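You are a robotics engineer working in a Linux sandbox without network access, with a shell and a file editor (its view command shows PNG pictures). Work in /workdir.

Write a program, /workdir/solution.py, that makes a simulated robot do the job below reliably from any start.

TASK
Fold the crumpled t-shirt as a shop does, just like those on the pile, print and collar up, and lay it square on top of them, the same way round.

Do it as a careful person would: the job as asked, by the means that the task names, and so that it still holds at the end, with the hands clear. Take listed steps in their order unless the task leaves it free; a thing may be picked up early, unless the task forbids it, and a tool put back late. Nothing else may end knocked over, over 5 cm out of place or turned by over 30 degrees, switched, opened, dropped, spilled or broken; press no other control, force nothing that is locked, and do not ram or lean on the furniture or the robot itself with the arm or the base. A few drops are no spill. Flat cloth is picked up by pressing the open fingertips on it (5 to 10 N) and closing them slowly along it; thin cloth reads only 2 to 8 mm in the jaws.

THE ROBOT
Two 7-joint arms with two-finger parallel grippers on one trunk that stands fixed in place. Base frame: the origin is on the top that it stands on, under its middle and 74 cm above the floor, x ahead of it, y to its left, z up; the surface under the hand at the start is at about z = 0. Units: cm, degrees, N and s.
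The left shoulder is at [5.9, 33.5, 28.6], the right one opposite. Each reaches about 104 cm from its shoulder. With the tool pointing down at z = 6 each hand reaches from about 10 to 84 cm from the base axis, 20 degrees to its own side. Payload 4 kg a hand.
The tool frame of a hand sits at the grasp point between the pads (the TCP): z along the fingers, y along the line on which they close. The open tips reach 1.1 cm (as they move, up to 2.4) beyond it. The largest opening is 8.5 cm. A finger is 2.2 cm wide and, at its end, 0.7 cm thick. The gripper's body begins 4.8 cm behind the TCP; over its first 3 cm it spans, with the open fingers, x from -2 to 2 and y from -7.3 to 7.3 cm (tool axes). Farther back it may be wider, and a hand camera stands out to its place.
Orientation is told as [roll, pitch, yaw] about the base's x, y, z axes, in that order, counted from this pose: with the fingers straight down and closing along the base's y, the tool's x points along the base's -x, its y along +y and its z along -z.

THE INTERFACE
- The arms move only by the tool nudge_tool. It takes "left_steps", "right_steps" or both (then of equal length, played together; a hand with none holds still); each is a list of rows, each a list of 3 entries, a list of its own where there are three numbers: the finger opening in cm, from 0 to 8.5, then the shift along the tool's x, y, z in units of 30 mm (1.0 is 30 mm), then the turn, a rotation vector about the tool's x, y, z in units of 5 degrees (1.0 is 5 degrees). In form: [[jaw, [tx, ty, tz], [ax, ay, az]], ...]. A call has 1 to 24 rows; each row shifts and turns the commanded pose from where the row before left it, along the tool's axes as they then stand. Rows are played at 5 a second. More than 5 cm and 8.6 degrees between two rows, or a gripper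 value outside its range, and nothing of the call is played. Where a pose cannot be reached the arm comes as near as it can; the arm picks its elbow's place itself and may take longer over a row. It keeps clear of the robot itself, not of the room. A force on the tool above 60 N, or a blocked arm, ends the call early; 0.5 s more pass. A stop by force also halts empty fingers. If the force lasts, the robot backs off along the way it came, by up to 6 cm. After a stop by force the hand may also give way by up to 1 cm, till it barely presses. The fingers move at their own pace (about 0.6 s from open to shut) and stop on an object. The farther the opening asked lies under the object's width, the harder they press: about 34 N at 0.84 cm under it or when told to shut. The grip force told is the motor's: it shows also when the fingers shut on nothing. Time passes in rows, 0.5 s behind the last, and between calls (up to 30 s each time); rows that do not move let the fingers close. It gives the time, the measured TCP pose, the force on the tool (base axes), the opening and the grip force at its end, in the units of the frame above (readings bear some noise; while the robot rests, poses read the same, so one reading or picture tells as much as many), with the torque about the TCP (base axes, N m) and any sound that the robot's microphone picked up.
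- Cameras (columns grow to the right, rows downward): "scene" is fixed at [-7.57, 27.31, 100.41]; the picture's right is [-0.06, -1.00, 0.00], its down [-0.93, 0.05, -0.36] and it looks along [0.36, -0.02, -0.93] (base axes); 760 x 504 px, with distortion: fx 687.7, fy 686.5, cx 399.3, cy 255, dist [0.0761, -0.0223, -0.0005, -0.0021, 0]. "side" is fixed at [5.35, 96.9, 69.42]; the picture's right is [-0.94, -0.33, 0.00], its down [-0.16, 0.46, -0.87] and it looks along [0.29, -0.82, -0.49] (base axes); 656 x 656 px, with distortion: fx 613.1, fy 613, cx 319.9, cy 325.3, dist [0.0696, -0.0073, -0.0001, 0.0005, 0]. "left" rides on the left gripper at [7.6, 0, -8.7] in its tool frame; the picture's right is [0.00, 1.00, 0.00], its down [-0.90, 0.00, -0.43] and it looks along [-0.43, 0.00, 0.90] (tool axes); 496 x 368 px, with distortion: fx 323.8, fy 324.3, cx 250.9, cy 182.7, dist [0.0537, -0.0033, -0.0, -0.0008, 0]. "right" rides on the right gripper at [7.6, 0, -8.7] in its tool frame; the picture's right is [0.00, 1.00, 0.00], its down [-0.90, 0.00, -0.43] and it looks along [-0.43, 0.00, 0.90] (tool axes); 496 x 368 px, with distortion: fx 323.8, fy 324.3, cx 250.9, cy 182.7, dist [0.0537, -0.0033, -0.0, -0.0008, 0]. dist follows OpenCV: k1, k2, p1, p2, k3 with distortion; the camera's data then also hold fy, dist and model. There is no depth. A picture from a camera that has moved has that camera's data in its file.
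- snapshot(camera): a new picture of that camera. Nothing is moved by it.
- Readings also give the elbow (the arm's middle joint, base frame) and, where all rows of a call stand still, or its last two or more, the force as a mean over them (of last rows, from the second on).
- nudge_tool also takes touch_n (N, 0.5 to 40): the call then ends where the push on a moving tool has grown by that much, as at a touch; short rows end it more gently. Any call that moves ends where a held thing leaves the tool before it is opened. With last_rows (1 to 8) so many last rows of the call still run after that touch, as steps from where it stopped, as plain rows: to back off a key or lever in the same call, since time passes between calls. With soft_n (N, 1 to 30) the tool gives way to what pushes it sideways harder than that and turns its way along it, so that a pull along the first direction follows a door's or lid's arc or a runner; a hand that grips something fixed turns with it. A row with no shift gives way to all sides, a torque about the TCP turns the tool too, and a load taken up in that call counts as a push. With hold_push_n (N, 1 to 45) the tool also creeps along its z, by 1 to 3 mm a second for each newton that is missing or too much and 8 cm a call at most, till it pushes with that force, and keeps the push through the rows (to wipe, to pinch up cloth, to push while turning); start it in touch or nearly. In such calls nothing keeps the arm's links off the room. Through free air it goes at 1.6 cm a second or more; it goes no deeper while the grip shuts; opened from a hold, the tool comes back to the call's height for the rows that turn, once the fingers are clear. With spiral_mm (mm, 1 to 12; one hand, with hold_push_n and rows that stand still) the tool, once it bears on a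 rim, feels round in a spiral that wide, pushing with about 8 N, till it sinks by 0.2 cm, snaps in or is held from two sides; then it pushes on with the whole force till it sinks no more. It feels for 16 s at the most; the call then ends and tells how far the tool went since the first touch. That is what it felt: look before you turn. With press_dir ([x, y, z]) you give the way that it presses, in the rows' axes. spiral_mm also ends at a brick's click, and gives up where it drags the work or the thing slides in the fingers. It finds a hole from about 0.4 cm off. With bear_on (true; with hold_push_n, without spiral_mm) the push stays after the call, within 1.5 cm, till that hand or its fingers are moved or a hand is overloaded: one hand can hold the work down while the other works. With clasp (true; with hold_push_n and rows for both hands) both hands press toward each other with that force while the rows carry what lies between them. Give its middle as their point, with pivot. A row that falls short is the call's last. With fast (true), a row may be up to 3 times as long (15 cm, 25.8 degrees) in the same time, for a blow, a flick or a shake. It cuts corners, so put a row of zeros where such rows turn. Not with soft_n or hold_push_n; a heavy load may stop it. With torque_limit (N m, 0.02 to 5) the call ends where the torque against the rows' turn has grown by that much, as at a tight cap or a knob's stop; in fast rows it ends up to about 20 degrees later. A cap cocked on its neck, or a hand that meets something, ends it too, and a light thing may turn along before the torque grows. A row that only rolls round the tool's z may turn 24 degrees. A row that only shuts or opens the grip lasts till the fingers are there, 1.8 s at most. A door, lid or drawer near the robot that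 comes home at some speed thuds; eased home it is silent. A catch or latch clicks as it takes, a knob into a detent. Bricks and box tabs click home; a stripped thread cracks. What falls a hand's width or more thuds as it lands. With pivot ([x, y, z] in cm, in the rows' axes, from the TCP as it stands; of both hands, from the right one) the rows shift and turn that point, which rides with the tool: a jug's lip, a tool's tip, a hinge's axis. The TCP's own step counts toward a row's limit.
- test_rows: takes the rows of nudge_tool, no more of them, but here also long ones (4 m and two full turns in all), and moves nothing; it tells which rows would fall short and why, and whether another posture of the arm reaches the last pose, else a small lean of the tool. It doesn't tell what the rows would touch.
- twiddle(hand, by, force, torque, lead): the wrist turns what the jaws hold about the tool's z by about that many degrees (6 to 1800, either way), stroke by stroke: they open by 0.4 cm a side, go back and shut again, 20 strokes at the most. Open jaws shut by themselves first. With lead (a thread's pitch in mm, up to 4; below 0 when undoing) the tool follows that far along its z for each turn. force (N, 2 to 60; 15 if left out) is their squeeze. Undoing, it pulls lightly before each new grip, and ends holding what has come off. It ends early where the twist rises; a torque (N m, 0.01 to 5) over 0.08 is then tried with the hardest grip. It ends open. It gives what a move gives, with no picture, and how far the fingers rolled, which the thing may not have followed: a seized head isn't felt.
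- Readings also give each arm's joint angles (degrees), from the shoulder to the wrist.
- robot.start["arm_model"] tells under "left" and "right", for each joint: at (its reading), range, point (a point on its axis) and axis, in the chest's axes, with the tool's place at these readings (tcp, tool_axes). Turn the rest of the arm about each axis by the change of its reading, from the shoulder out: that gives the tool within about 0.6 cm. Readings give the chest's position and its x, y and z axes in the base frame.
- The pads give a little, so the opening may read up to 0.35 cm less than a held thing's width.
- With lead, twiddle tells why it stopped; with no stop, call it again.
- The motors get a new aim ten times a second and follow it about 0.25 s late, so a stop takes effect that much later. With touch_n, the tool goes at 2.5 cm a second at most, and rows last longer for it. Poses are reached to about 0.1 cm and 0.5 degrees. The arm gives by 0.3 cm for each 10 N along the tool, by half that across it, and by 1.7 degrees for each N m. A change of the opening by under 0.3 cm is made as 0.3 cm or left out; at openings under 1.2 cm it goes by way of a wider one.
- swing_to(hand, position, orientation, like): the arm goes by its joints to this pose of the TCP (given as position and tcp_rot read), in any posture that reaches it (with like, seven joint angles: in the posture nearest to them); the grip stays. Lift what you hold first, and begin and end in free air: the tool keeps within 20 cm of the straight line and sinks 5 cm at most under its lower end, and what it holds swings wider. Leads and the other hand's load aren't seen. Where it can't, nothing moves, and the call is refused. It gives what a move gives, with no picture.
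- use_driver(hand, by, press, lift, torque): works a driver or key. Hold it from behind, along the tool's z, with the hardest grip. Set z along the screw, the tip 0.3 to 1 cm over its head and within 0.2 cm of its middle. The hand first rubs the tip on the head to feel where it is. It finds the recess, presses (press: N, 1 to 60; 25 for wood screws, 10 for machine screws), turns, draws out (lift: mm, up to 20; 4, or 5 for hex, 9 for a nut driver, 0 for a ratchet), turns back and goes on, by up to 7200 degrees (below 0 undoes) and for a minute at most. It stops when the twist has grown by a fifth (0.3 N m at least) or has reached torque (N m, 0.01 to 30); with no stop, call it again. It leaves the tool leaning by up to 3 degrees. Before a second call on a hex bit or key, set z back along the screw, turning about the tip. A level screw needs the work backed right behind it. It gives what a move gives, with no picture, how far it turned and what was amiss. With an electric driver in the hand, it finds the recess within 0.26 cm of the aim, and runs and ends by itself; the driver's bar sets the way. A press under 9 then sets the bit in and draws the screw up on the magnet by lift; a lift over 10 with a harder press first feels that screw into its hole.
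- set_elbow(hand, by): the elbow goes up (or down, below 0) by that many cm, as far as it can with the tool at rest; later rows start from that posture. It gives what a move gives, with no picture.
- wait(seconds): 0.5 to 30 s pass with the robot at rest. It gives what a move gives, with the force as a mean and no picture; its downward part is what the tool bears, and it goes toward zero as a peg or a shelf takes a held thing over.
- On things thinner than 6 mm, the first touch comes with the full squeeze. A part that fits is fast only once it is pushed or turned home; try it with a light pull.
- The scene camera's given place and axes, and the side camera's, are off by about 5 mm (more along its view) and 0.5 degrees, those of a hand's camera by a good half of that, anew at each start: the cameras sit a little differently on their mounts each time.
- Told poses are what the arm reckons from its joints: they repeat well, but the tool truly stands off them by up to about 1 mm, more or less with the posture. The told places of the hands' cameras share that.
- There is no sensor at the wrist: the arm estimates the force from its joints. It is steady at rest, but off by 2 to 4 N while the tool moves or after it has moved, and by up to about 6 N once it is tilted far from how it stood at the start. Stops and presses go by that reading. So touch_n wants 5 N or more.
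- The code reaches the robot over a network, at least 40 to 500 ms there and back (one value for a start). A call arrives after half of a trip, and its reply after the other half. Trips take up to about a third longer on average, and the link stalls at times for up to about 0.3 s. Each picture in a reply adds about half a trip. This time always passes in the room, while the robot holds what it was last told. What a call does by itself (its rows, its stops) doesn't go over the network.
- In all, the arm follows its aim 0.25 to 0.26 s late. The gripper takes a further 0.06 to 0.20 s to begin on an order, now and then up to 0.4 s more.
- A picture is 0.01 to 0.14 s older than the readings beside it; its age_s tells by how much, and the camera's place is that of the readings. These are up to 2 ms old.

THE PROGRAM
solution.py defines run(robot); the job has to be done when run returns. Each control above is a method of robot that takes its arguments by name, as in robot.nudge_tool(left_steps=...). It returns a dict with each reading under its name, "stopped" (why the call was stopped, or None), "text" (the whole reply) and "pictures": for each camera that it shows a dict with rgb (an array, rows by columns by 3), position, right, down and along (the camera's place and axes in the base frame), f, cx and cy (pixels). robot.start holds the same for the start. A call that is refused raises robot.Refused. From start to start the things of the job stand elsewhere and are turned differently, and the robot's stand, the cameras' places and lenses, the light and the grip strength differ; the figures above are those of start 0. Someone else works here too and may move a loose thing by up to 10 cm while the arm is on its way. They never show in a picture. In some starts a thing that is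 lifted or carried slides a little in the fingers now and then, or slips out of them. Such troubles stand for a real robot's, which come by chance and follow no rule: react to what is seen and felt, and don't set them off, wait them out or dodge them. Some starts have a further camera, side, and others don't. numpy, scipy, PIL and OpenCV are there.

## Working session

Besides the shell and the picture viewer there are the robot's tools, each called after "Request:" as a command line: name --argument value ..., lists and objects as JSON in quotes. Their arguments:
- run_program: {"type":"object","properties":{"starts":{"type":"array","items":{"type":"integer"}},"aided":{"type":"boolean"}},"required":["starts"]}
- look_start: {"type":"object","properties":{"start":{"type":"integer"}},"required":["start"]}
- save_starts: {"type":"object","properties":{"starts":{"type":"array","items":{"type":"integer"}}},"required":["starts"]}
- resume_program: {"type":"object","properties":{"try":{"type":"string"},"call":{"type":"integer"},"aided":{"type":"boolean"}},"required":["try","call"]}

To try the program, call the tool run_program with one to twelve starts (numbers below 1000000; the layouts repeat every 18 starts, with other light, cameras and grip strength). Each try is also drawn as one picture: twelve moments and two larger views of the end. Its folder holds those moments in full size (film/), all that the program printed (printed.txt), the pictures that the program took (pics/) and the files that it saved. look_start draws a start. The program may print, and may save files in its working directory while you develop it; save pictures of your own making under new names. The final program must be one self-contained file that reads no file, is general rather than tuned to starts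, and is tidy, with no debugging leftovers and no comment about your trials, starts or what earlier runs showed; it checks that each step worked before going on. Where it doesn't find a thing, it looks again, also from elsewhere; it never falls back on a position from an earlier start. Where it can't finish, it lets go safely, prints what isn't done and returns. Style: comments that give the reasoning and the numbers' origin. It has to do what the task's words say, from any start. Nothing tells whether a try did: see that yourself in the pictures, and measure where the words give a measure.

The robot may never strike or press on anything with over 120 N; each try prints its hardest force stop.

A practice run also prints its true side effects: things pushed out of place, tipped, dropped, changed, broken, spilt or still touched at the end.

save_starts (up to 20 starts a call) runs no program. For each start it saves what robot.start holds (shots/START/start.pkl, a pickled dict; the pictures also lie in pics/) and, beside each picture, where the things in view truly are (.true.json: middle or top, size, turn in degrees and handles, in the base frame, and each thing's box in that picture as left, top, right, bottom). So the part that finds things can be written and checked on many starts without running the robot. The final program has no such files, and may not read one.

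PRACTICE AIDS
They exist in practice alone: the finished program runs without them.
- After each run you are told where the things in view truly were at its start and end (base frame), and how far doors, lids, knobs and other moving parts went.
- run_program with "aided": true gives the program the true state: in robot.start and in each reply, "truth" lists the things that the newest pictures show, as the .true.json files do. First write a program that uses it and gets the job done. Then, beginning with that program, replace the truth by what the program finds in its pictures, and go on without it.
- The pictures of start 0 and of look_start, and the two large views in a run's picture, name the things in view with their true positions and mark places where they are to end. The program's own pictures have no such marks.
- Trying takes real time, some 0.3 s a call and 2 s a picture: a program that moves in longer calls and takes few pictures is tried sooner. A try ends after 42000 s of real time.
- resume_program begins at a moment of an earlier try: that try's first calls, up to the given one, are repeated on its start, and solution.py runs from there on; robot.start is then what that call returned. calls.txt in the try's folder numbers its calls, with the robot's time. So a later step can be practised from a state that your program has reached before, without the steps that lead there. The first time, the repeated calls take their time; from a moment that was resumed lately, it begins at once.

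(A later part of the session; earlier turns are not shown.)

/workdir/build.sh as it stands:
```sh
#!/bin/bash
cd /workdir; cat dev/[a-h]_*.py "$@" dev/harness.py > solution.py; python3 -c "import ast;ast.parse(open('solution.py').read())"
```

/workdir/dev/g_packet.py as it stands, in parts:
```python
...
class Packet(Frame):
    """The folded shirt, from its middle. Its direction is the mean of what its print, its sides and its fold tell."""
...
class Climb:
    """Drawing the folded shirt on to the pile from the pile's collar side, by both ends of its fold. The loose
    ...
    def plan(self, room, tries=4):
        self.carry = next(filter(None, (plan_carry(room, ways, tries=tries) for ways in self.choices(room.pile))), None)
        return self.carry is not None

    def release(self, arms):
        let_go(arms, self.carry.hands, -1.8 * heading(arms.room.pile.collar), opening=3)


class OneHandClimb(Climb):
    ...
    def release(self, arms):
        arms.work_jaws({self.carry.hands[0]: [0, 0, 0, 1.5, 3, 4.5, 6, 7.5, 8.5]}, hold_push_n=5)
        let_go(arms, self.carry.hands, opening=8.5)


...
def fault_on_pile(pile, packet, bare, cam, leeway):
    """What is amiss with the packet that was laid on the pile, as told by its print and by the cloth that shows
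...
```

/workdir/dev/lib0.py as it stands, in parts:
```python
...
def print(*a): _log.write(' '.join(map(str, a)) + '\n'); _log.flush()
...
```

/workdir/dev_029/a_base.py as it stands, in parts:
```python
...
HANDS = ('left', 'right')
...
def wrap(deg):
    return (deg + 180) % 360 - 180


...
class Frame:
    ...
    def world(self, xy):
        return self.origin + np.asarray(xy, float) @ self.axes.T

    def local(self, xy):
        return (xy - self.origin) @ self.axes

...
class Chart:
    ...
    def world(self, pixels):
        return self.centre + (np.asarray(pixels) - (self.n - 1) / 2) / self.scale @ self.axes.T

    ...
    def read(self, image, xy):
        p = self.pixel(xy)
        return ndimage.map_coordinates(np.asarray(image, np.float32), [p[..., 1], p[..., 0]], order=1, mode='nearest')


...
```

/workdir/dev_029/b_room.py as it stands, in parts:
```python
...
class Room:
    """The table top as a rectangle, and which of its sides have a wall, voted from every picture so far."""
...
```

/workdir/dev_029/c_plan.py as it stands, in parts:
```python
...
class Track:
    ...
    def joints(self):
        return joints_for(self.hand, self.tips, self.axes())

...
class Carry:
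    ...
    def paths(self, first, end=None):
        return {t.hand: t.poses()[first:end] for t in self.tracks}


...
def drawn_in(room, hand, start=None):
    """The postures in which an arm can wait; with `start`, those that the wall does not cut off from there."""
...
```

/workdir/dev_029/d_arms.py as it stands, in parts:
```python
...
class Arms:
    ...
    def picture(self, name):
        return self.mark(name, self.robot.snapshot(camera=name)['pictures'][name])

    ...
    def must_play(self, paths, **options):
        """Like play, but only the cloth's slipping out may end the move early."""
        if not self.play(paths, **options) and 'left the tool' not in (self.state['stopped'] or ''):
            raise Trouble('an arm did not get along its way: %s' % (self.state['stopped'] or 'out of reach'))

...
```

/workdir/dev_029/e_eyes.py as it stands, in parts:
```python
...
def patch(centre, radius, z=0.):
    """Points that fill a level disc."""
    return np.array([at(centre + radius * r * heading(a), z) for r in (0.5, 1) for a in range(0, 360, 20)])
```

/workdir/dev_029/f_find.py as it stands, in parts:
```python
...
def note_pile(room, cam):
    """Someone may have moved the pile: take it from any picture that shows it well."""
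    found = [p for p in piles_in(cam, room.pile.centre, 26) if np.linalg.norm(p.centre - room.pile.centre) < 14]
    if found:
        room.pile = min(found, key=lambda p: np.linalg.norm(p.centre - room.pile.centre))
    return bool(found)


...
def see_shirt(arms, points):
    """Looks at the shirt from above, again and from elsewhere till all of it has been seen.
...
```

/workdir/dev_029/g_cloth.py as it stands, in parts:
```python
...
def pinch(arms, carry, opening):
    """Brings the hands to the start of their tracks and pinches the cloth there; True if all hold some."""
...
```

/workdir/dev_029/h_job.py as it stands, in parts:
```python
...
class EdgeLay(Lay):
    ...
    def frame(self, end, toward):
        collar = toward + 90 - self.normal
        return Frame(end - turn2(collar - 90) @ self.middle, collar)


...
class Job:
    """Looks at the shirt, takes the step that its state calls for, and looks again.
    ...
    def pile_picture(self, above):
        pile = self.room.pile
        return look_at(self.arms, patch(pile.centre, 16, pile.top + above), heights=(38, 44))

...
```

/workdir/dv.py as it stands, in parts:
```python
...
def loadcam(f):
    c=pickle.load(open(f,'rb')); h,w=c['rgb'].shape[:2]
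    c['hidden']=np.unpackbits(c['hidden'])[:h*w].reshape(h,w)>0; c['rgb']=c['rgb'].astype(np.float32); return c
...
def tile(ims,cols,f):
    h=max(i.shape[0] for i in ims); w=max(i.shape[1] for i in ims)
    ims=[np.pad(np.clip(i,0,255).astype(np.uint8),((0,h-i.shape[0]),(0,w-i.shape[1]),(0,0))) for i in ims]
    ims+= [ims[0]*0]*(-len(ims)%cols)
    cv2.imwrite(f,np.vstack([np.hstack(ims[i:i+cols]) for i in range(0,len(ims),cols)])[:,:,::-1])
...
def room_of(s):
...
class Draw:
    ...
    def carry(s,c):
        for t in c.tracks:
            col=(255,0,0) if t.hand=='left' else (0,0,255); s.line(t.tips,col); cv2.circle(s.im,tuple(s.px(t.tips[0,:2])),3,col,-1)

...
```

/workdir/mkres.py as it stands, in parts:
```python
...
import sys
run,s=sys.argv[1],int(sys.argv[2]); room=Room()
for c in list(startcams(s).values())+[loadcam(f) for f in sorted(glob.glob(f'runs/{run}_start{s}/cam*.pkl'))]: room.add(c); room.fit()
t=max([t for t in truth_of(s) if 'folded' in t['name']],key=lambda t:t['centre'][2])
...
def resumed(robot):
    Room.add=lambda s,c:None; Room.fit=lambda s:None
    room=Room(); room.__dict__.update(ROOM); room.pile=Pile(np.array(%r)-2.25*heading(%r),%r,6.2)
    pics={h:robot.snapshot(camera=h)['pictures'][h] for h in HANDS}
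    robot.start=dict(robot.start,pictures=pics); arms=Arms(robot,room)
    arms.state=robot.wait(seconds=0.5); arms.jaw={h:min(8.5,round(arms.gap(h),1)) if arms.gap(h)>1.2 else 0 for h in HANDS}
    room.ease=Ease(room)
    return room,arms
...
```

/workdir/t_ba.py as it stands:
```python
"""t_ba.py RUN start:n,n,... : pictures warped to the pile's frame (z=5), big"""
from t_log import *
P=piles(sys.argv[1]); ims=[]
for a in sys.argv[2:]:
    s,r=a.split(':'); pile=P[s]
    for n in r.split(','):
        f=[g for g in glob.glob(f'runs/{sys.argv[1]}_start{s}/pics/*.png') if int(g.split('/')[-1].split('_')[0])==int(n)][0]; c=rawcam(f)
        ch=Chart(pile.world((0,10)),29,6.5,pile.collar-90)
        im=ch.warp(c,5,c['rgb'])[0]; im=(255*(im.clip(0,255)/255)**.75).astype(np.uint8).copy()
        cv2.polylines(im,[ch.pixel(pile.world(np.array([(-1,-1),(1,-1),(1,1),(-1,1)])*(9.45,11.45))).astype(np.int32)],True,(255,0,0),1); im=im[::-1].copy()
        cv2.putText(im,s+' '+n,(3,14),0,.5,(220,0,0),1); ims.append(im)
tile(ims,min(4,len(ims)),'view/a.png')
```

View /workdir/view/a.png

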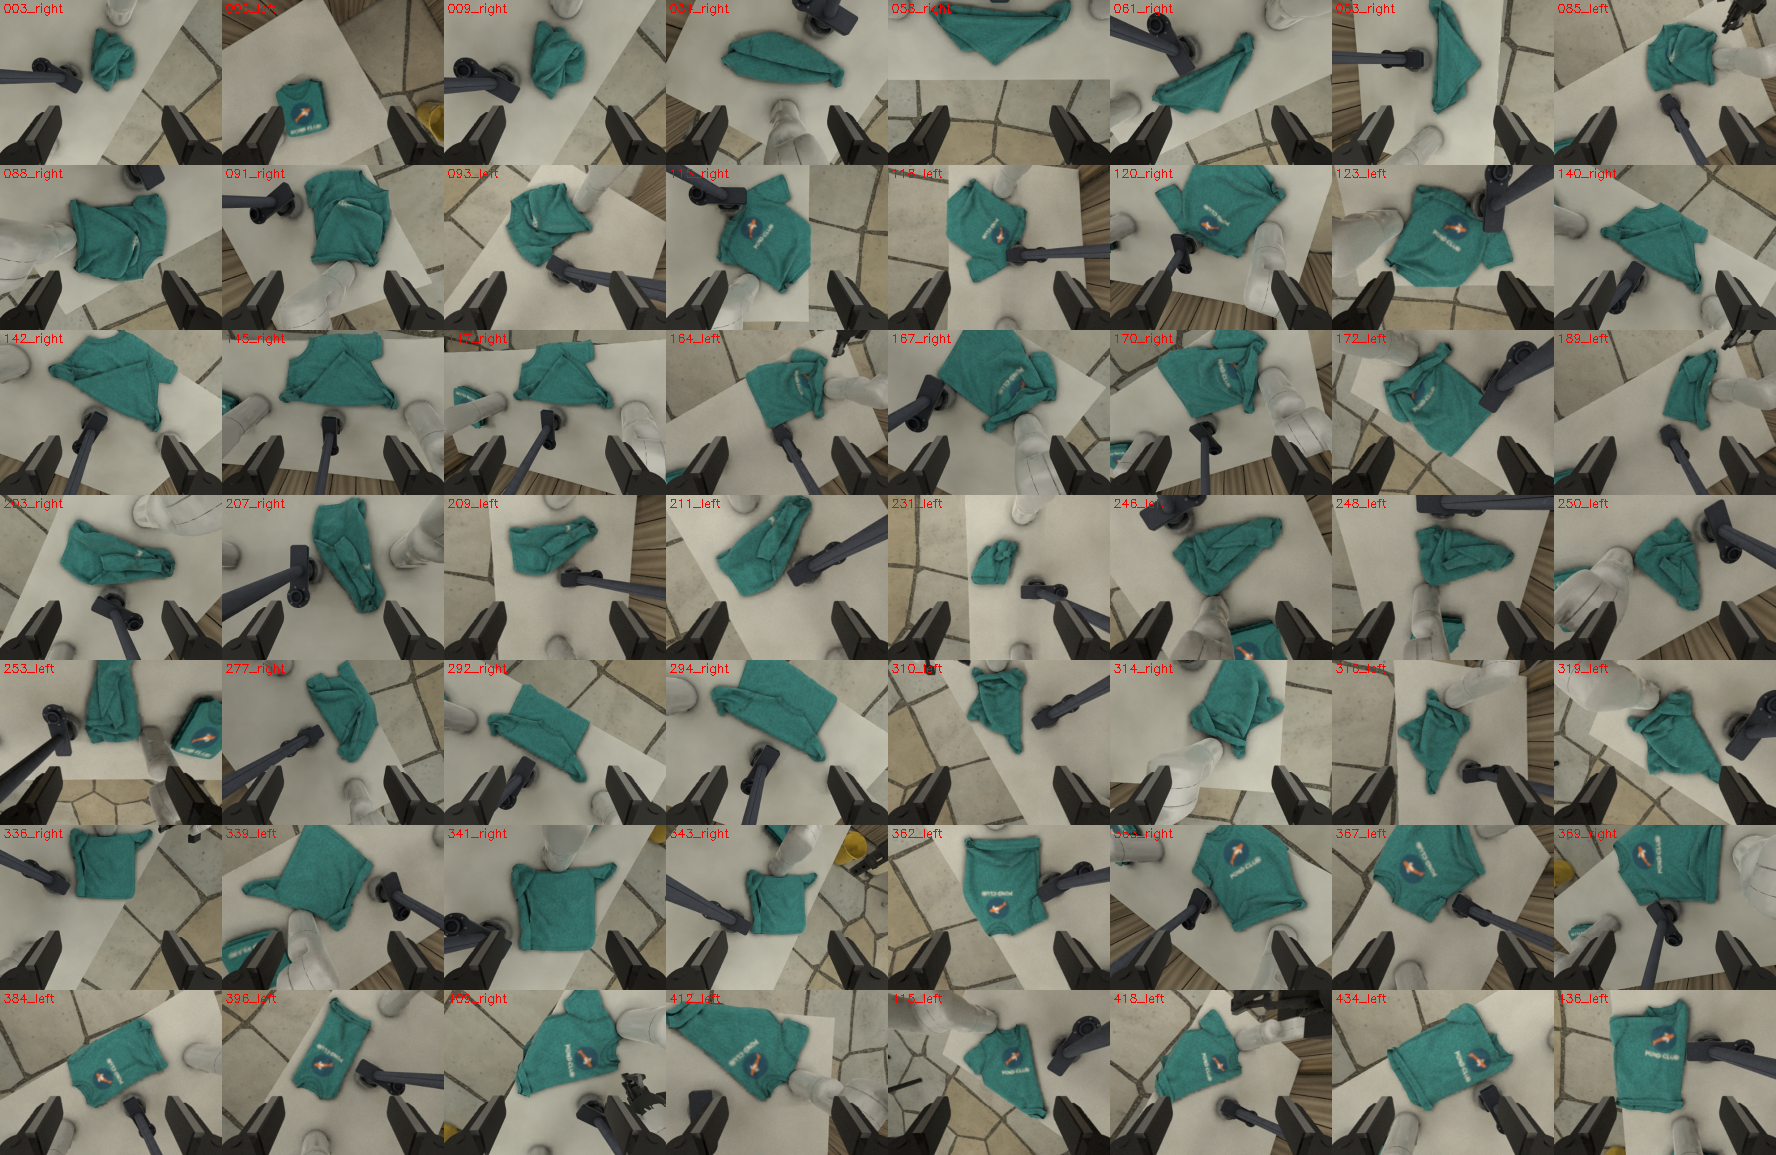

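```bash
cd /workdir
cat > mkres2.py <<'E'
import sys
src=open('mkres.py').read()
src=src.replace("run,s=sys.argv[1],int(sys.argv[2]); room=Room()","s=int(sys.argv[1])%18; room=room_of(s)[0]")
src='\n'.join(l for l in src.split('\n') if not l.startswith('for c in list(startcams'))
exec(src)
E
python3 mkres2.py 127; cat > dev/z_lib.py <<'E'


def pile_truth(arms, label):
    P = getattr(pile_truth, 'P', None) or arms.room.pile; pile_truth.P = P
    T = sorted((t for t in arms.robot.truth or [] if 'folded' in t['name']), key=lambda t: -t['centre'][2])
    print('PILE', label, [(t['centre'][2], P.local(np.array(t['centre'][:2])).round(1).tolist(), round(wrap(t['yaw'] + 90 - P.collar))) for t in T])
def both(arms, label):
    cams = [arms.picture(h) for h in HANDS]; pile_truth(arms, label); return cams
def ready(robot):
    room, arms = resumed(robot); room.waiting = {h: drawn_in(room, h, arms.joints(h)) for h in HANDS}
    job = Job(arms)
    packet = Packet(see_shirt(arms, patch(room.pile.world((2, 27)), 16, 2)))
    bare = job.pile_picture(0); note_pile(room, bare); pile_truth(arms, 'bare')
    print('PACKET', packet.size, room.pile.local(packet.origin), wrap(packet.collar - room.pile.collar))
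    return room, arms, job, packet, bare
E
cat > dev/z1.py <<'E'


def run(robot):
    room, arms, job, packet, bare = ready(robot)
    climb = Climb(packet, packet.size[1]); climb.plan(room, tries=8); carry = climb.carry
    print('CLIMB', carry.hands, [t.leans.round().tolist() for t in carry.tracks])
    print('held', pinch(arms, carry, climb.opening)); both(arms, 'pinched')
    for a, b in ((1, 4), (4, 5), (5, 6), (6, 7), (7, 8), (8, 9), (9, 11)):
        arms.must_play(carry.paths(a, b), stride=3); both(arms, 'point %d' % (b - 1))
    climb.release(arms)
    print('FAULT', fault_on_pile(room.pile, packet, bare, job.pile_picture(2), 1)); pile_truth(arms, 'end')
E
./build.sh dev/r_state.py dev/z_lib.py dev/z1.py; python3 -c "
import json,glob
print(json.load(open(glob.glob('shots/1/pics/*scene*.true.json')[0]))['things'])"; tail -22 dev/r_state.py | cut -c1-200; cat dry.py | head -40
```

```text
[{'name': 'teal t-shirt', 'centre': [24.6, -16.5, 2.6], 'corners': [[17.7, -7.4, 0.8], [15.3, -23.5, 0.5], [26.7, -26.4, 2.3], [37.8, -13.7, 0.7]], 'top_z': 7.3, 'own_corners': [[26.2, -15.4, 0.1], [19.6, -14.8, 0.1], [15.3, -14.5, 0.5], [34.5, -15.4, 0.1]], 'lies_open': 0.24, 'neck': [15.2, -9.8, 0.1], 'box': [346, 249, 441, 357]}, {'name': 'folded teal t-shirt', 'centre': [35.6, -44.8, 5.2], 'size': [18.9, 22.9, 2.1], 'yaw': -79.0, 'tilt': 0, 'foot_top_z': [4.2, 6.2], 'box': [406, 137, 515, 234]}, {'name': 'folded teal t-shirt', 'centre': [35.1, -44.7, 3.1], 'size': [18.9, 22.9, 2.1], 'yaw': -77.0, 'tilt': 0, 'foot_top_z': [1.8, 4.3], 'box': [406, 188, 514, 239]}, {'name': 'folded teal t-shirt', 'centre': [35.8, -45.2, 1.0], 'size': [18.9, 22.9, 2.1], 'yaw': -80.0, 'tilt': 0, 'foot_top_z': [-0.2, 2.2], 'box': [406, 189, 470, 239]}]

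from numpy import array
ROOM={'angle': np.float64(44.5), 'axes': array([[ 0.71325045, -0.70090926],
       [ 0.70090926,  0.71325045]]), 'lo': array([-24., -95.]), 'hi': array([43., 31.]), 'corners': array([[ 49.46836933, -84.58061501],
       [ 97.25614942, -37.6196943 ],
       [  8.94158212,  52.24986229],
       [-38.84619797,   5.28894158]]), 'sides': [(array([-0.71325045, -0.70090926]), np.float64(24.0)), (array([0.71325045, 0.70090926]), np.float64(43.0)), (array([ 0.70090926, -0.71325045]), np.floa
def note(*a): print(*a)
_n = [0]
def tr(arms): return [t for t in arms.robot.truth or [] if 'neck' in t]
def look(arms, points, z=0.5, **options):
    shirt = see_shirt(arms, points, z, **options); t = tr(arms)
    print('SEE', _n[0], 'area %.0f blue %.0f' % (shirt.area, shirt.blue.sum() / 16), t and [t[0][k] for k in ('lies_open', 'own_corners', 'neck', 'top_z')]); _n[0] += 1
    return shirt
def resumed(robot):
    Room.add=lambda s,c:None; Room.fit=lambda s:None
    room=Room(); room.__dict__.update(ROOM); room.pile=Pile(np.array([35.6, -44.8])-2.25*heading(11.0),11.0,6.2)
    pics={h:robot.snapshot(camera=h)['pictures'][h] for h in HANDS}
    robot.start=dict(robot.start,pictures=pics); arms=Arms(robot,room)
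    arms.state=robot.wait(seconds=0.5); arms.jaw={h:min(8.5,round(arms.gap(h),1)) if arms.gap(h)>1.2 else 0 for h in HANDS}
    room.ease=Ease(room)
    return room,arms
"""dry run of solution.py on a kinematic stand-in with an ideal shirt: dry.py starts..."""
import sys,os,pickle,time,numpy as np,cv2
sys.path.insert(0,'/workdir')
from fake import Fake
import dv
def dry(i,face_up=True,mirror=1):
    G={}; exec(open('/workdir/solution.py').read(),G)
    src,t=dv.room_of(i); P=G['PATTERN']; T2=G['turn2']; H=G['heading']; Fr=G['Frame']
    S=dict(poly=np.array(t['centre'][:2])+np.array([H(a)*(11+2*np.cos(np.radians(4*a))) for a in range(0,360,10)]),up=False,frame=None,whole=False,draw=[])
    def survey(arms,*a):
        arms.room.__dict__.update({k:v for k,v in src.__dict__.items() if k not in('chart','pile','waiting','ease')})
        r.room=arms.room; arms.room.pile=G['Pile'](src.pile.centre-2.25*H(src.pile.collar),src.pile.collar,6.2); return np.array(t['centre'][:2])
    G['survey']=survey; G['Room'].add=lambda s,c:None; G['Room'].fit=lambda s:None; G['note_pile']=lambda r,c:True
    def init(s,room,cams,near,z):
        s.chart=ch=G['Chart'](near,62,4); s.mask=ch.fill(S['poly']); s.known=s.mask|True; s.rgb=np.zeros((ch.n,ch.n,3),np.float32)
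        s.blue=G['shrink'](s.mask,30)&S['up']; s.area=s.mask.sum()/16; s.points=ch.cells()[s.mask]; s.cut_off=[]; s.centre=s.points.mean(0)
        s.outline=ch.world(max(cv2.findContours(s.mask.astype(np.uint8),cv2.RETR_EXTERNAL,cv2.CHAIN_APPROX_NONE)[0],key=len)[:,0])
        s.print=(S['frame'].world(G['DISC']),S['frame'].collar,4.7) if S['up'] and S['whole'] else None
    G['Sighting'].__init__=init
    def show(title,carry):
        d=dv.Draw(src,title); d.poly(S['poly'],(0,160,0)); d.carry(carry); S['draw'].append(d); return d
    perform=G['Lay'].perform
    def lay(s,arms,*a,**k):
        d=show(f'{i} {type(s).__name__} {s.cost:.1f}',s.carry)
        r=perform(s,arms,*a,**k); A=T2(s.toward-90)
        if not s.two: S['poly']=s.end+np.array([(0,2),(8,-10),(9,-25),(0,-43),(-8,-25),(-6,-10)])@A.T
        elif s.splay:
            a,b=np.array([24.2,-10]),np.array([-15.8,-41.2]); part=np.array([a,(13.5,-2.8),(5.2,1),(0,0),(-5.2,1),(-13.5,-2.8),(-24.2,-10),(-19,-18),(-15.8,-16.6),b])
            ends=[t.tips[-1,:2] for t in s.carry.tracks]; u=G['unit'](ends[0]-ends[1]); e=G['unit'](a-b); n=np.array([-e[1],e[0]])
            S['poly']=s.end+((part-(a+b)/2)@e)[:,None]*u-((part-(a+b)/2)@n)[:,None]*H(s.toward); S['up']=face_up
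        else:
            S['frame']=s.frame(s.end,s.toward); S['local']=L=P.copy(); S['up']^=bool(s.flip); S['whole']=True
            sd=np.sign(s.middle[0])
            if not s.reserve and abs(s.middle[0])>5: L[:,0]=sd*np.minimum(sd*L[:,0],8.2)
            S['poly']=S['frame'].world(L)
        d.poly(S['poly'],(0,0,0)); return r
    G['Lay'].perform=lay
    co=G['carry_out']
    def carry_out(arms,carry,*a,**k):
        show(f'{i} carry {carry.strain:.1f}',carry)
```

Request:
resume_program --try "029_start127" --call 205 --aided true

```text
start 127: the program ran to its end; ended at 739 s after 40 calls; force stops 0; side effects: none; picture: runs/030_start127/film.png
truly, at the start (base frame, cm): teal t-shirt middle [24.6, -16.5, 2.6], its own corners (two of the hem, then the upper outer ends) [[26.2, -15.4, 0.1], [19.6, -14.8, 0.1], [15.3, -14.5, 0.5], [34.5, -15.4, 0.1]], the middle of its top edge [15.2, -9.8, 0.1], 24% lying open; folded teal t-shirt middle [35.6, -44.8, 5.2], turned -79.0 degrees; folded teal t-shirt middle [35.1, -44.7, 3.1], turned -77.0 degrees; folded teal t-shirt middle [35.8, -45.2, 1.0], turned -80.0 degrees
truly, at the end (base frame, cm): teal t-shirt middle [34.6, -44.3, 7.5], its own corners (two of the hem, then the upper outer ends) [[40.9, -39.1, 6.7], [44.1, -48.5, 7.0], [40.3, -42.4, 6.8], [40.0, -38.9, 7.4]], the middle of its top edge [46.8, -42.6, 6.4], 31% lying open; folded teal t-shirt middle [35.4, -44.8, 5.2], turned -78.0 degrees; folded teal t-shirt middle [35.1, -44.7, 3.1], turned -77.0 degrees; folded teal t-shirt middle [35.8, -45.2, 1.0], turned -80.0 degrees
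```

```bash
cd /workdir; cut -c1-260 runs/030_start127/log.txt | grep -v "snapshot\|truth" | tail -90
```

```text
   #3 wait {'seconds': 0.5} t=666.1 real=4277 
   #5 swing_to {'hand': 'right', 'like': [0.0, 7.0, 0.0, 85.0, 15.0, 97.0, -120.0]} t=674.5 real=4286 
        right [37.9, -40.77, 39.56] [-0.1, 17.5, 60.0] F [-0.2, -0.1, 1.2] gap 8.53 0.0 q [4, 7, 4, 85, 15, 96, -119]
PILE bare [(5.2, [0.4, 0.4], -1), (3.1, [0.2, -0.1], 1), (1.0, [0.8, 0.5], -2)]
PACKET [18.19594439 23.12303171] [ 4.39625564 26.87008982] -8.789444579774596
CLIMB ['left', 'right'] [[[-2.0, 32.0], [-9.0, 27.0], [-9.0, 27.0], [-9.0, 27.0], [-9.0, 18.0], [-9.0, 18.0], [-9.0, 18.0], [-9.0, 18.0], [-9.0, 18.0], [-9.0, 18.0], [-9.0, 18.0]], [[-0.0, 0.0], [0.0, 0.0], [0.0, 0.0], [0.0, 0.0], [0.0, 0.0], [0.0, 0.0], [0.0,
   #7 swing_to {'hand': 'left', 'like': [49.0, 66.0, 0.0, 35.0, -23.0, 55.0, -133.0]} t=684.5 real=4294 
        left [51.94, -35.95, 13.71] [-0.2, -32.0, -86.9] F [-1.6, 5.2, -4.2] gap 8.47 0.0 q [49, 66, 0, 35, -24, 55, -133]
   #8 swing_to {'hand': 'right', 'like': [-20.0, 35.0, 0.0, 90.0, -0.0, 55.0, -66.0]} t=688.2 real=4295 
        right [52.73, -50.35, 14.07] [0.1, 0.2, 93.0] F [-1.5, 1.2, 0.4] gap 8.53 0.2 q [-21, 35, -1, 90, 1, 55, -67]
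   #9 nudge_tool {'left_steps': 3, 'right_steps': 3} t=690.2 real=4306 
        left [52.12, -36.04, 3.21] [0.6, -32.4, -86.9] F [-0.4, 0.7, 2.3] gap 4.05 0.3 q [49, 72, -2, 40, -26, 44, -127]
        right [52.77, -50.3, 3.16] [-0.1, -0.3, 93.4] F [0.0, 2.0, 1.6] gap 3.95 0.6 q [-21, 45, 0, 95, 0, 40, -66]
   #10 nudge_tool {'left_steps': 7, 'right_steps': 7, 'hold_push_n': 7} t=698.0 real=4402 
        left [52.37, -36.35, 3.27] [0.7, -32.6, -87.0] F [-0.6, 3.0, 6.3] gap 0.68 35.7 q [49, 73, -1, 39, -26, 44, -128]
        right [53.07, -50.37, 3.09] [-0.6, -0.3, 93.5] F [1.0, 1.4, 7.1] gap 0.8 7.4 q [-21, 45, 0, 95, 0, 39, -66]
   #11 nudge_tool {'right_steps': 2} t=700.4 real=4434 
        right [53.04, -50.4, 3.22] [-0.6, -0.3, 93.4] F [-2.1, 1.2, 2.5] gap 0.55 27.8 q [-21, 45, 0, 95, 0, 39, -65]
held True
PILE pinched [(5.2, [0.4, 0.4], -1), (3.1, [0.2, -0.1], 1), (1.0, [0.8, 0.5], -2)]
   #14 nudge_tool {'left_steps': 6, 'right_steps': 6} t=704.4 real=4485 
        left [48.22, -35.66, 13.12] [13.2, -24.8, -101.3] F [0.0, 2.0, -2.8] gap 0.65 34.8 q [57, 60, 6, 47, -18, 48, -128]
        right [50.01, -50.25, 13.84] [0.5, -0.1, 95.3] F [-0.1, 1.1, 1.4] gap 0.55 28.3 q [-21, 33, 0, 95, 0, 53, -63]
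PILE point 3 [(5.2, [0.4, 0.4], -1), (3.1, [0.2, -0.1], 1), (1.0, [0.8, 0.5], -2)]
   #17 nudge_tool {'left_steps': 2, 'right_steps': 2} t=707.6 real=4524 
        left [43.61, -35.86, 16.56] [12.7, -15.8, -102.9] F [-1.2, 2.0, -4.5] gap 0.65 34.3 q [64, 60, 12, 37, -12, 63, -135]
        right [46.25, -49.77, 16.73] [0.1, 0.2, 99.7] F [-1.2, 1.5, 1.6] gap 0.55 27.3 q [-23, 26, -1, 101, 1, 53, -58]
PILE point 4 [(5.2, [0.4, 0.4], -1), (3.1, [0.2, -0.1], 1), (1.0, [0.8, 0.5], -2)]
   #20 nudge_tool {'left_steps': 3, 'right_steps': 3} t=710.3 real=4562 
        left [37.64, -36.73, 18.65] [13.5, -14.6, -107.4] F [0.4, 0.2, -3.6] gap 0.65 35.4 q [70, 56, 12, 42, -11, 63, -136]
        right [40.33, -50.88, 18.8] [0.1, 0.2, 100.1] F [-0.6, 1.0, 0.1] gap 0.55 27.9 q [-27, 19, 0, 108, 0, 53, -52]
PILE point 5 [(5.2, [0.3, 0.3], 0), (3.1, [0.2, -0.1], 1), (1.0, [0.8, 0.5], -2)]
   #23 nudge_tool {'left_steps': 3, 'right_steps': 3} t=713.2 real=4602 
        left [31.75, -37.72, 20.06] [15.0, -13.8, -111.7] F [0.3, 0.1, -4.6] gap 0.65 34.4 q [75, 53, 12, 46, -9, 61, -137]
        right [34.43, -51.96, 20.28] [-0.1, -0.4, 100.1] F [-0.6, 2.3, 0.1] gap 0.55 27.5 q [-33, 12, 2, 114, -1, 54, -45]
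PILE point 6 [(5.2, [0.4, 0.2], 0), (3.1, [0.2, -0.1], 1), (1.0, [0.8, 0.5], -2)]
   #26 nudge_tool {'left_steps': 2, 'right_steps': 2} t=715.6 real=4639 
        left [28.38, -38.42, 17.22] [15.7, -12.8, -114.3] F [-0.6, 0.3, -4.0] gap 0.65 34.5 q [79, 54, 13, 50, -8, 57, -137]
        right [30.65, -52.56, 17.24] [-9.1, 1.8, 99.9] F [-1.1, 3.0, -2.0] gap 0.55 27.8 q [-42, 8, 3, 128, -11, 38, -26]
PILE point 7 [(5.2, [0.4, 0.2], 0), (3.1, [0.2, -0.1], 1), (1.0, [0.8, 0.5], -2)]
   #29 nudge_tool {'left_steps': 2, 'right_steps': 2} t=718.8 real=4693 
        left [26.19, -38.82, 13.42] [15.9, -12.7, -116.0] F [1.9, -1.6, -3.3] gap 0.65 34.5 q [81, 55, 12, 55, -8, 51, -137]
        right [28.68, -52.91, 13.55] [-8.6, 1.5, 100.1] F [-2.0, 2.5, -0.9] gap 0.55 27.6 q [-50, 12, -2, 133, -12, 30, -21]
PILE point 8 [(5.2, [0.4, 0.2], 0), (3.1, [0.2, -0.1], 1), (1.0, [0.8, 0.5], -2)]
   #32 nudge_tool {'left_steps': 2, 'right_steps': 2} t=721.2 real=4731 
        left [25.07, -38.96, 10.66] [16.0, -12.4, -116.9] F [1.1, 0.9, -2.7] gap 0.65 34.5 q [82, 56, 12, 57, -8, 48, -138]
        right [27.5, -52.97, 10.85] [-8.7, 1.5, 100.0] F [-1.5, 3.1, -0.1] gap 0.55 27.6 q [-52, 16, -2, 136, -15, 23, -16]
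PILE point 10 [(5.2, [0.4, 0.2], 0), (3.1, [0.2, -0.1], 1), (1.0, [0.8, 0.5], -2)]
   #35 nudge_tool {'left_steps': 1, 'right_steps': 1} t=723.8 real=4766 
        left [25.12, -38.91, 10.83] [16.0, -12.4, -116.8] F [0.0, 2.6, -5.0] gap 3.05 0.1 q [82, 56, 12, 57, -8, 48, -137]
        right [27.54, -53.05, 10.88] [-9.0, 1.5, 99.6] F [-3.3, 0.4, -0.8] gap 3.05 0.2 q [-53, 16, -3, 136, -16, 23, -16]
   #36 nudge_tool {'left_steps': 2, 'right_steps': 2} t=725.2 real=4777 
        left [23.03, -38.67, 16.63] [16.0, -12.4, -116.9] F [-1.1, 1.1, -2.0] gap 3.05 0.0 q [84, 52, 14, 55, -7, 54, -139]
        right [25.43, -53.39, 16.85] [-9.0, 1.5, 99.6] F [-1.5, 0.6, 0.6] gap 3.05 0.0 q [-55, 5, 0, 132, -12, 38, -16]
   #37 swing_to {'hand': 'left', 'like': [20.0, -20.0, 0.0, 122.0, 0.0, 78.0, 0.0]} t=733.6 real=4782 
        left [21.36, 27.41, 30.6] [0.0, 0.3, 160.2] F [1.3, 1.2, -3.8] gap 3.05 0.1 q [20, -20, 0, 122, 0, 78, 0]
   #38 swing_to {'hand': 'right', 'like': [-15.0, -19.0, 0.0, 105.0, 5.0, 77.0, -16.0]} t=736.7 real=4784 
        right [31.21, -42.2, 40.93] [0.1, 17.7, 150.0] F [0.3, -0.4, -0.7] gap 3.05 0.0 q [-15, -19, 0, 105, 5, 77, -15]
   #39 nudge_tool {'right_steps': 1} t=738.4 real=4785 
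        right [31.21, -42.2, 40.93] [0.0, 17.6, 150.0] F [0.6, -0.6, -0.5] gap 8.53 0.2 q [-15, -19, 0, 105, 5, 77, -15]
ON PILE [ 0. -1.] turn 1.0 off 2.2 [21.5 23.7] 2.0
FAULT it lies 2.2 cm off and 1 degrees askew
PILE end [(5.2, [0.4, 0.2], 0), (3.1, [0.2, -0.1], 1), (1.0, [0.8, 0.5], -2)]
```

```bash
cd /workdir; python3 - <<'E'
from dv import *
ims=[]
for f in sorted(glob.glob('runs/030_start127/cam*.pkl')):
    c=loadcam(f); im=cv2.resize(c['rgb'],(372,276),interpolation=cv2.INTER_AREA).clip(0,255).astype(np.uint8).copy(); cv2.putText(im,f[-7:-4]+c['name'],(3,14),0,.5,(255,0,0),1); ims.append(im)
tile(ims,4,'view/a.png')
E
cat > dev/z2.py <<'E'


def run(robot):
    room, arms, job, packet, bare = ready(robot)
    climb = Climb(packet, packet.size[1]); climb.plan(room, tries=8); carry = climb.carry
    print('CLIMB', carry.hands, [t.leans.round().tolist() for t in carry.tracks])
    print('held', pinch(arms, carry, climb.opening))
    arms.must_play(carry.paths(1), stride=3); both(arms, 'down')
    climb.release(arms)
    print('FAULT', fault_on_pile(room.pile, packet, bare, job.pile_picture(2), 1)); pile_truth(arms, 'end')
E
./build.sh dev/r_state.py dev/z_lib.py dev/z2.py
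```

```text
(no output)
```

View /workdir/view/a.png

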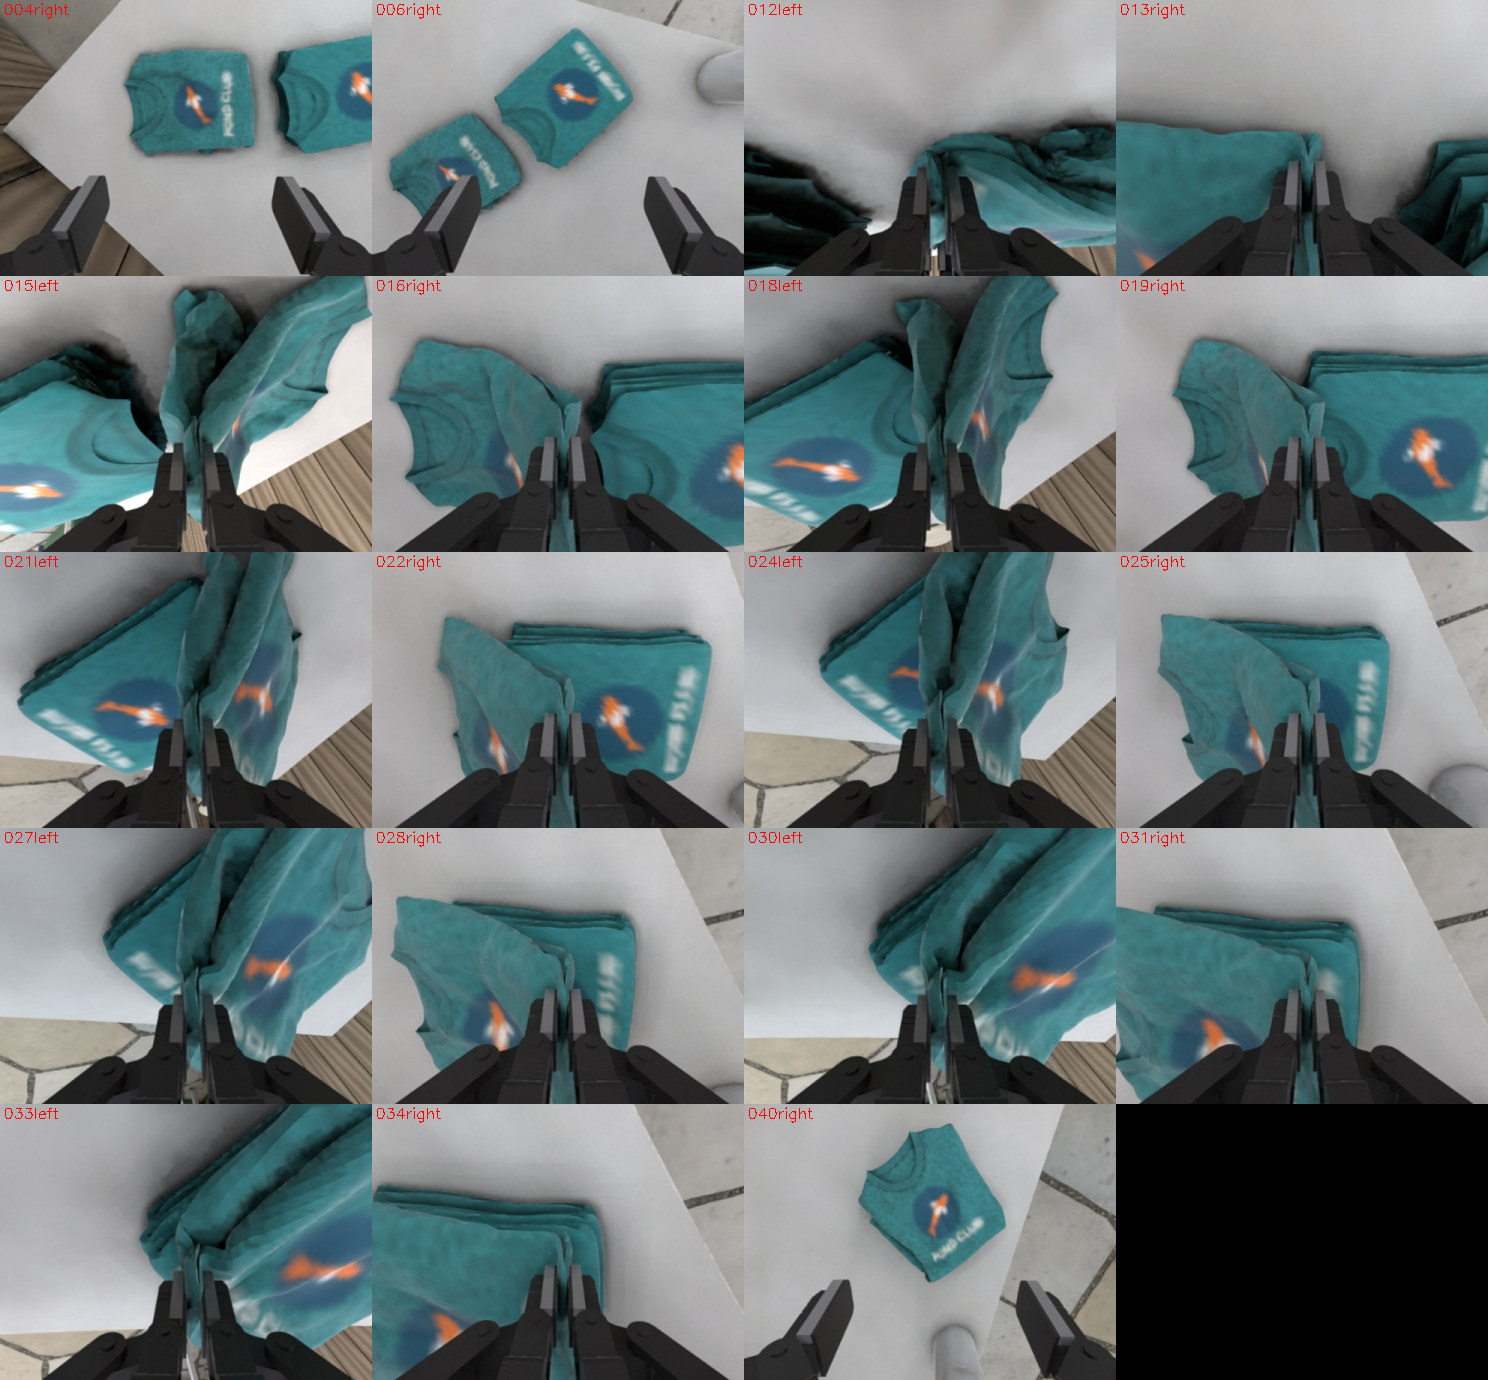

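Request:
resume_program --try "029_start127" --call 205 --aided true

```text
start 127: the program ran to its end; ended at 723 s after 20 calls; force stops 0; side effects: none; picture: runs/031_start127/film.png
truly, at the start (base frame, cm): teal t-shirt middle [24.6, -16.5, 2.6], its own corners (two of the hem, then the upper outer ends) [[26.2, -15.4, 0.1], [19.6, -14.8, 0.1], [15.3, -14.5, 0.5], [34.5, -15.4, 0.1]], the middle of its top edge [15.2, -9.8, 0.1], 24% lying open; folded teal t-shirt middle [35.6, -44.8, 5.2], turned -79.0 degrees; folded teal t-shirt middle [35.1, -44.7, 3.1], turned -77.0 degrees; folded teal t-shirt middle [35.8, -45.2, 1.0], turned -80.0 degrees
truly, at the end (base frame, cm): teal t-shirt middle [34.4, -44.5, 7.5], its own corners (two of the hem, then the upper outer ends) [[41.0, -39.6, 6.7], [43.9, -48.4, 7.3], [40.1, -42.3, 6.8], [39.8, -39.1, 7.4]], the middle of its top edge [45.8, -42.9, 5.1], 30% lying open; folded teal t-shirt middle [33.8, -45.0, 5.2], turned -78.0 degrees; folded teal t-shirt middle [35.1, -44.7, 3.1], turned -77.0 degrees; folded teal t-shirt middle [35.8, -45.2, 1.0], turned -80.0 degrees
```

```bash
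cd /workdir; cut -c1-200 runs/031_start127/log.txt | grep -v "snapshot\|truth" | tail -32
```

```text
   #7 swing_to {'hand': 'left', 'like': [49.0, 66.0, 0.0, 35.0, -23.0, 55.0, -133.0]} t=683.4 real=20 
        left [52.06, -35.91, 13.69] [0.1, -31.9, -87.2] F [-0.8, 0.6, -2.8] gap 8.47 0.1 q [50, 66, 1, 35, -24, 56, -133]
   #8 swing_to {'hand': 'right', 'like': [-20.0, 35.0, 0.0, 90.0, -0.0, 55.0, -67.0]} t=687.1 real=22 
        right [52.77, -50.28, 14.09] [0.0, -0.1, 93.0] F [-0.5, 0.8, 0.3] gap 8.53 0.1 q [-21, 35, -2, 90, 1, 55, -67]
   #9 nudge_tool {'left_steps': 3, 'right_steps': 3} t=689.1 real=32 
        left [52.07, -36.07, 3.28] [0.5, -32.5, -87.0] F [-0.5, 3.4, 2.3] gap 4.05 0.3 q [49, 72, -1, 40, -26, 44, -127]
        right [52.81, -50.31, 3.13] [0.0, 0.0, 93.0] F [-0.8, 1.4, 0.6] gap 3.95 0.2 q [-21, 45, 0, 95, 0, 40, -67]
   #10 nudge_tool {'left_steps': 7, 'right_steps': 7, 'hold_push_n': 7} t=697.2 real=138 
        left [52.38, -36.35, 3.36] [0.9, -32.9, -87.3] F [-1.2, 1.8, 6.7] gap 0.68 36.1 q [49, 73, -1, 40, -26, 44, -127]
        right [53.06, -50.36, 3.07] [-0.4, 0.2, 93.2] F [1.2, 0.6, 6.9] gap 0.8 7.3 q [-21, 45, 0, 95, 0, 39, -67]
   #11 nudge_tool {'right_steps': 2} t=699.6 real=169 
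        right [53.07, -50.37, 3.23] [-0.4, 0.2, 93.2] F [-1.8, 0.9, 2.6] gap 0.55 26.0 q [-21, 45, 0, 95, 0, 40, -67]
held True
   #12 nudge_tool {'left_steps': 20, 'right_steps': 20} t=704.6 real=247 
        left [24.98, -38.79, 10.15] [14.9, -12.1, -116.3] F [1.4, 1.8, -1.3] gap 0.68 35.1 q [82, 57, 12, 56, -9, 49, -137]
        right [27.17, -52.84, 10.42] [-8.4, 1.2, 98.8] F [-1.4, 1.7, 0.3] gap 0.55 25.9 q [-55, 16, -5, 137, -14, 22, -19]
PILE down [(5.2, [0.2, -1.4], 1), (3.1, [0.2, -0.1], 2), (1.0, [0.8, 0.5], -1)]
   #15 nudge_tool {'left_steps': 1, 'right_steps': 1} t=707.9 real=293 
        left [24.98, -38.77, 10.14] [14.9, -12.1, -116.3] F [0.5, 0.9, -3.0] gap 2.95 0.0 q [82, 57, 12, 56, -9, 49, -137]
        right [27.2, -52.85, 10.44] [-8.5, 1.2, 98.8] F [-1.0, 0.3, -0.1] gap 3.05 0.0 q [-55, 16, -5, 137, -14, 22, -19]
   #16 nudge_tool {'left_steps': 2, 'right_steps': 2} t=709.4 real=306 
        left [23.0, -38.51, 16.1] [14.9, -12.1, -116.3] F [-0.2, 1.9, -3.5] gap 2.95 0.1 q [84, 53, 14, 54, -8, 56, -139]
        right [25.1, -53.19, 16.41] [-8.5, 1.3, 98.8] F [1.2, 1.0, 1.1] gap 3.05 0.2 q [-58, 6, -3, 133, -11, 37, -18]
   #17 swing_to {'hand': 'left', 'like': [20.0, -20.0, 0.0, 122.0, 0.0, 78.0, 0.0]} t=717.8 real=311 
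        left [21.28, 27.37, 30.65] [0.1, 0.1, 160.0] F [0.5, 1.4, -3.5] gap 2.95 0.0 q [20, -20, 0, 122, 0, 78, 0]
   #18 swing_to {'hand': 'right', 'like': [-15.0, -19.0, 0.0, 105.0, 5.0, 77.0, -15.0]} t=720.8 real=313 
        right [31.16, -42.21, 40.95] [0.1, 17.6, 149.8] F [-1.6, 0.5, 0.2] gap 3.05 0.0 q [-15, -19, 0, 105, 5, 77, -16]
   #19 nudge_tool {'right_steps': 1} t=722.5 real=314 
        right [31.18, -42.24, 40.87] [0.0, 17.4, 150.1] F [-0.1, 0.3, 1.0] gap 8.47 0.1 q [-15, -19, 0, 105, 5, 77, -15]
ON PILE [ 0.2 -1.4] turn -2.0 off 1.9 [21.  23.1] 1.6
FAULT None
PILE end [(5.2, [0.2, -1.4], 1), (3.1, [0.2, -0.1], 2), (1.0, [0.8, 0.5], -1)]
```

```bash
cd /workdir; cat > dev/z2.py <<'E'


def run(robot):
    room, arms, job, packet, bare = ready(robot)
    climb = Climb(packet, packet.size[1]); climb.plan(room, tries=8); carry = climb.carry
    print('CLIMB', carry.hands, [t.leans.round().tolist() for t in carry.tracks])
    print('held', pinch(arms, carry, climb.opening))
    arms.must_play(carry.paths(1, 4), stride=2)
    arms.must_play(carry.paths(4, 7), stride=1); both(arms, 'apex')
    arms.must_play(carry.paths(7), stride=1); both(arms, 'down')
    climb.release(arms)
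    print('FAULT', fault_on_pile(room.pile, packet, bare, job.pile_picture(2), 1)); pile_truth(arms, 'end')
E
./build.sh dev/r_state.py dev/z_lib.py dev/z2.py
```

```text
(no output)
```

Request:
resume_program --try "029_start127" --call 205 --aided true

```text
start 127: the program ran to its end; ended at 732 s after 24 calls; force stops 0; side effects: none; picture: runs/032_start127/film.png
truly, at the start (base frame, cm): teal t-shirt middle [24.6, -16.5, 2.6], its own corners (two of the hem, then the upper outer ends) [[26.2, -15.4, 0.1], [19.6, -14.8, 0.1], [15.3, -14.5, 0.5], [34.5, -15.4, 0.1]], the middle of its top edge [15.2, -9.8, 0.1], 24% lying open; folded teal t-shirt middle [35.6, -44.8, 5.2], turned -79.0 degrees; folded teal t-shirt middle [35.1, -44.7, 3.1], turned -77.0 degrees; folded teal t-shirt middle [35.8, -45.2, 1.0], turned -80.0 degrees
truly, at the end (base frame, cm): teal t-shirt middle [34.7, -44.6, 7.5], its own corners (two of the hem, then the upper outer ends) [[41.0, -39.4, 6.7], [44.3, -48.6, 7.0], [40.3, -42.5, 6.6], [40.1, -39.1, 7.3]], the middle of its top edge [46.7, -42.7, 6.4], 31% lying open; folded teal t-shirt middle [35.5, -44.7, 5.2], turned -78.0 degrees; folded teal t-shirt middle [35.1, -44.7, 3.1], turned -77.0 degrees; folded teal t-shirt middle [35.8, -45.2, 1.0], turned -80.0 degrees
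```

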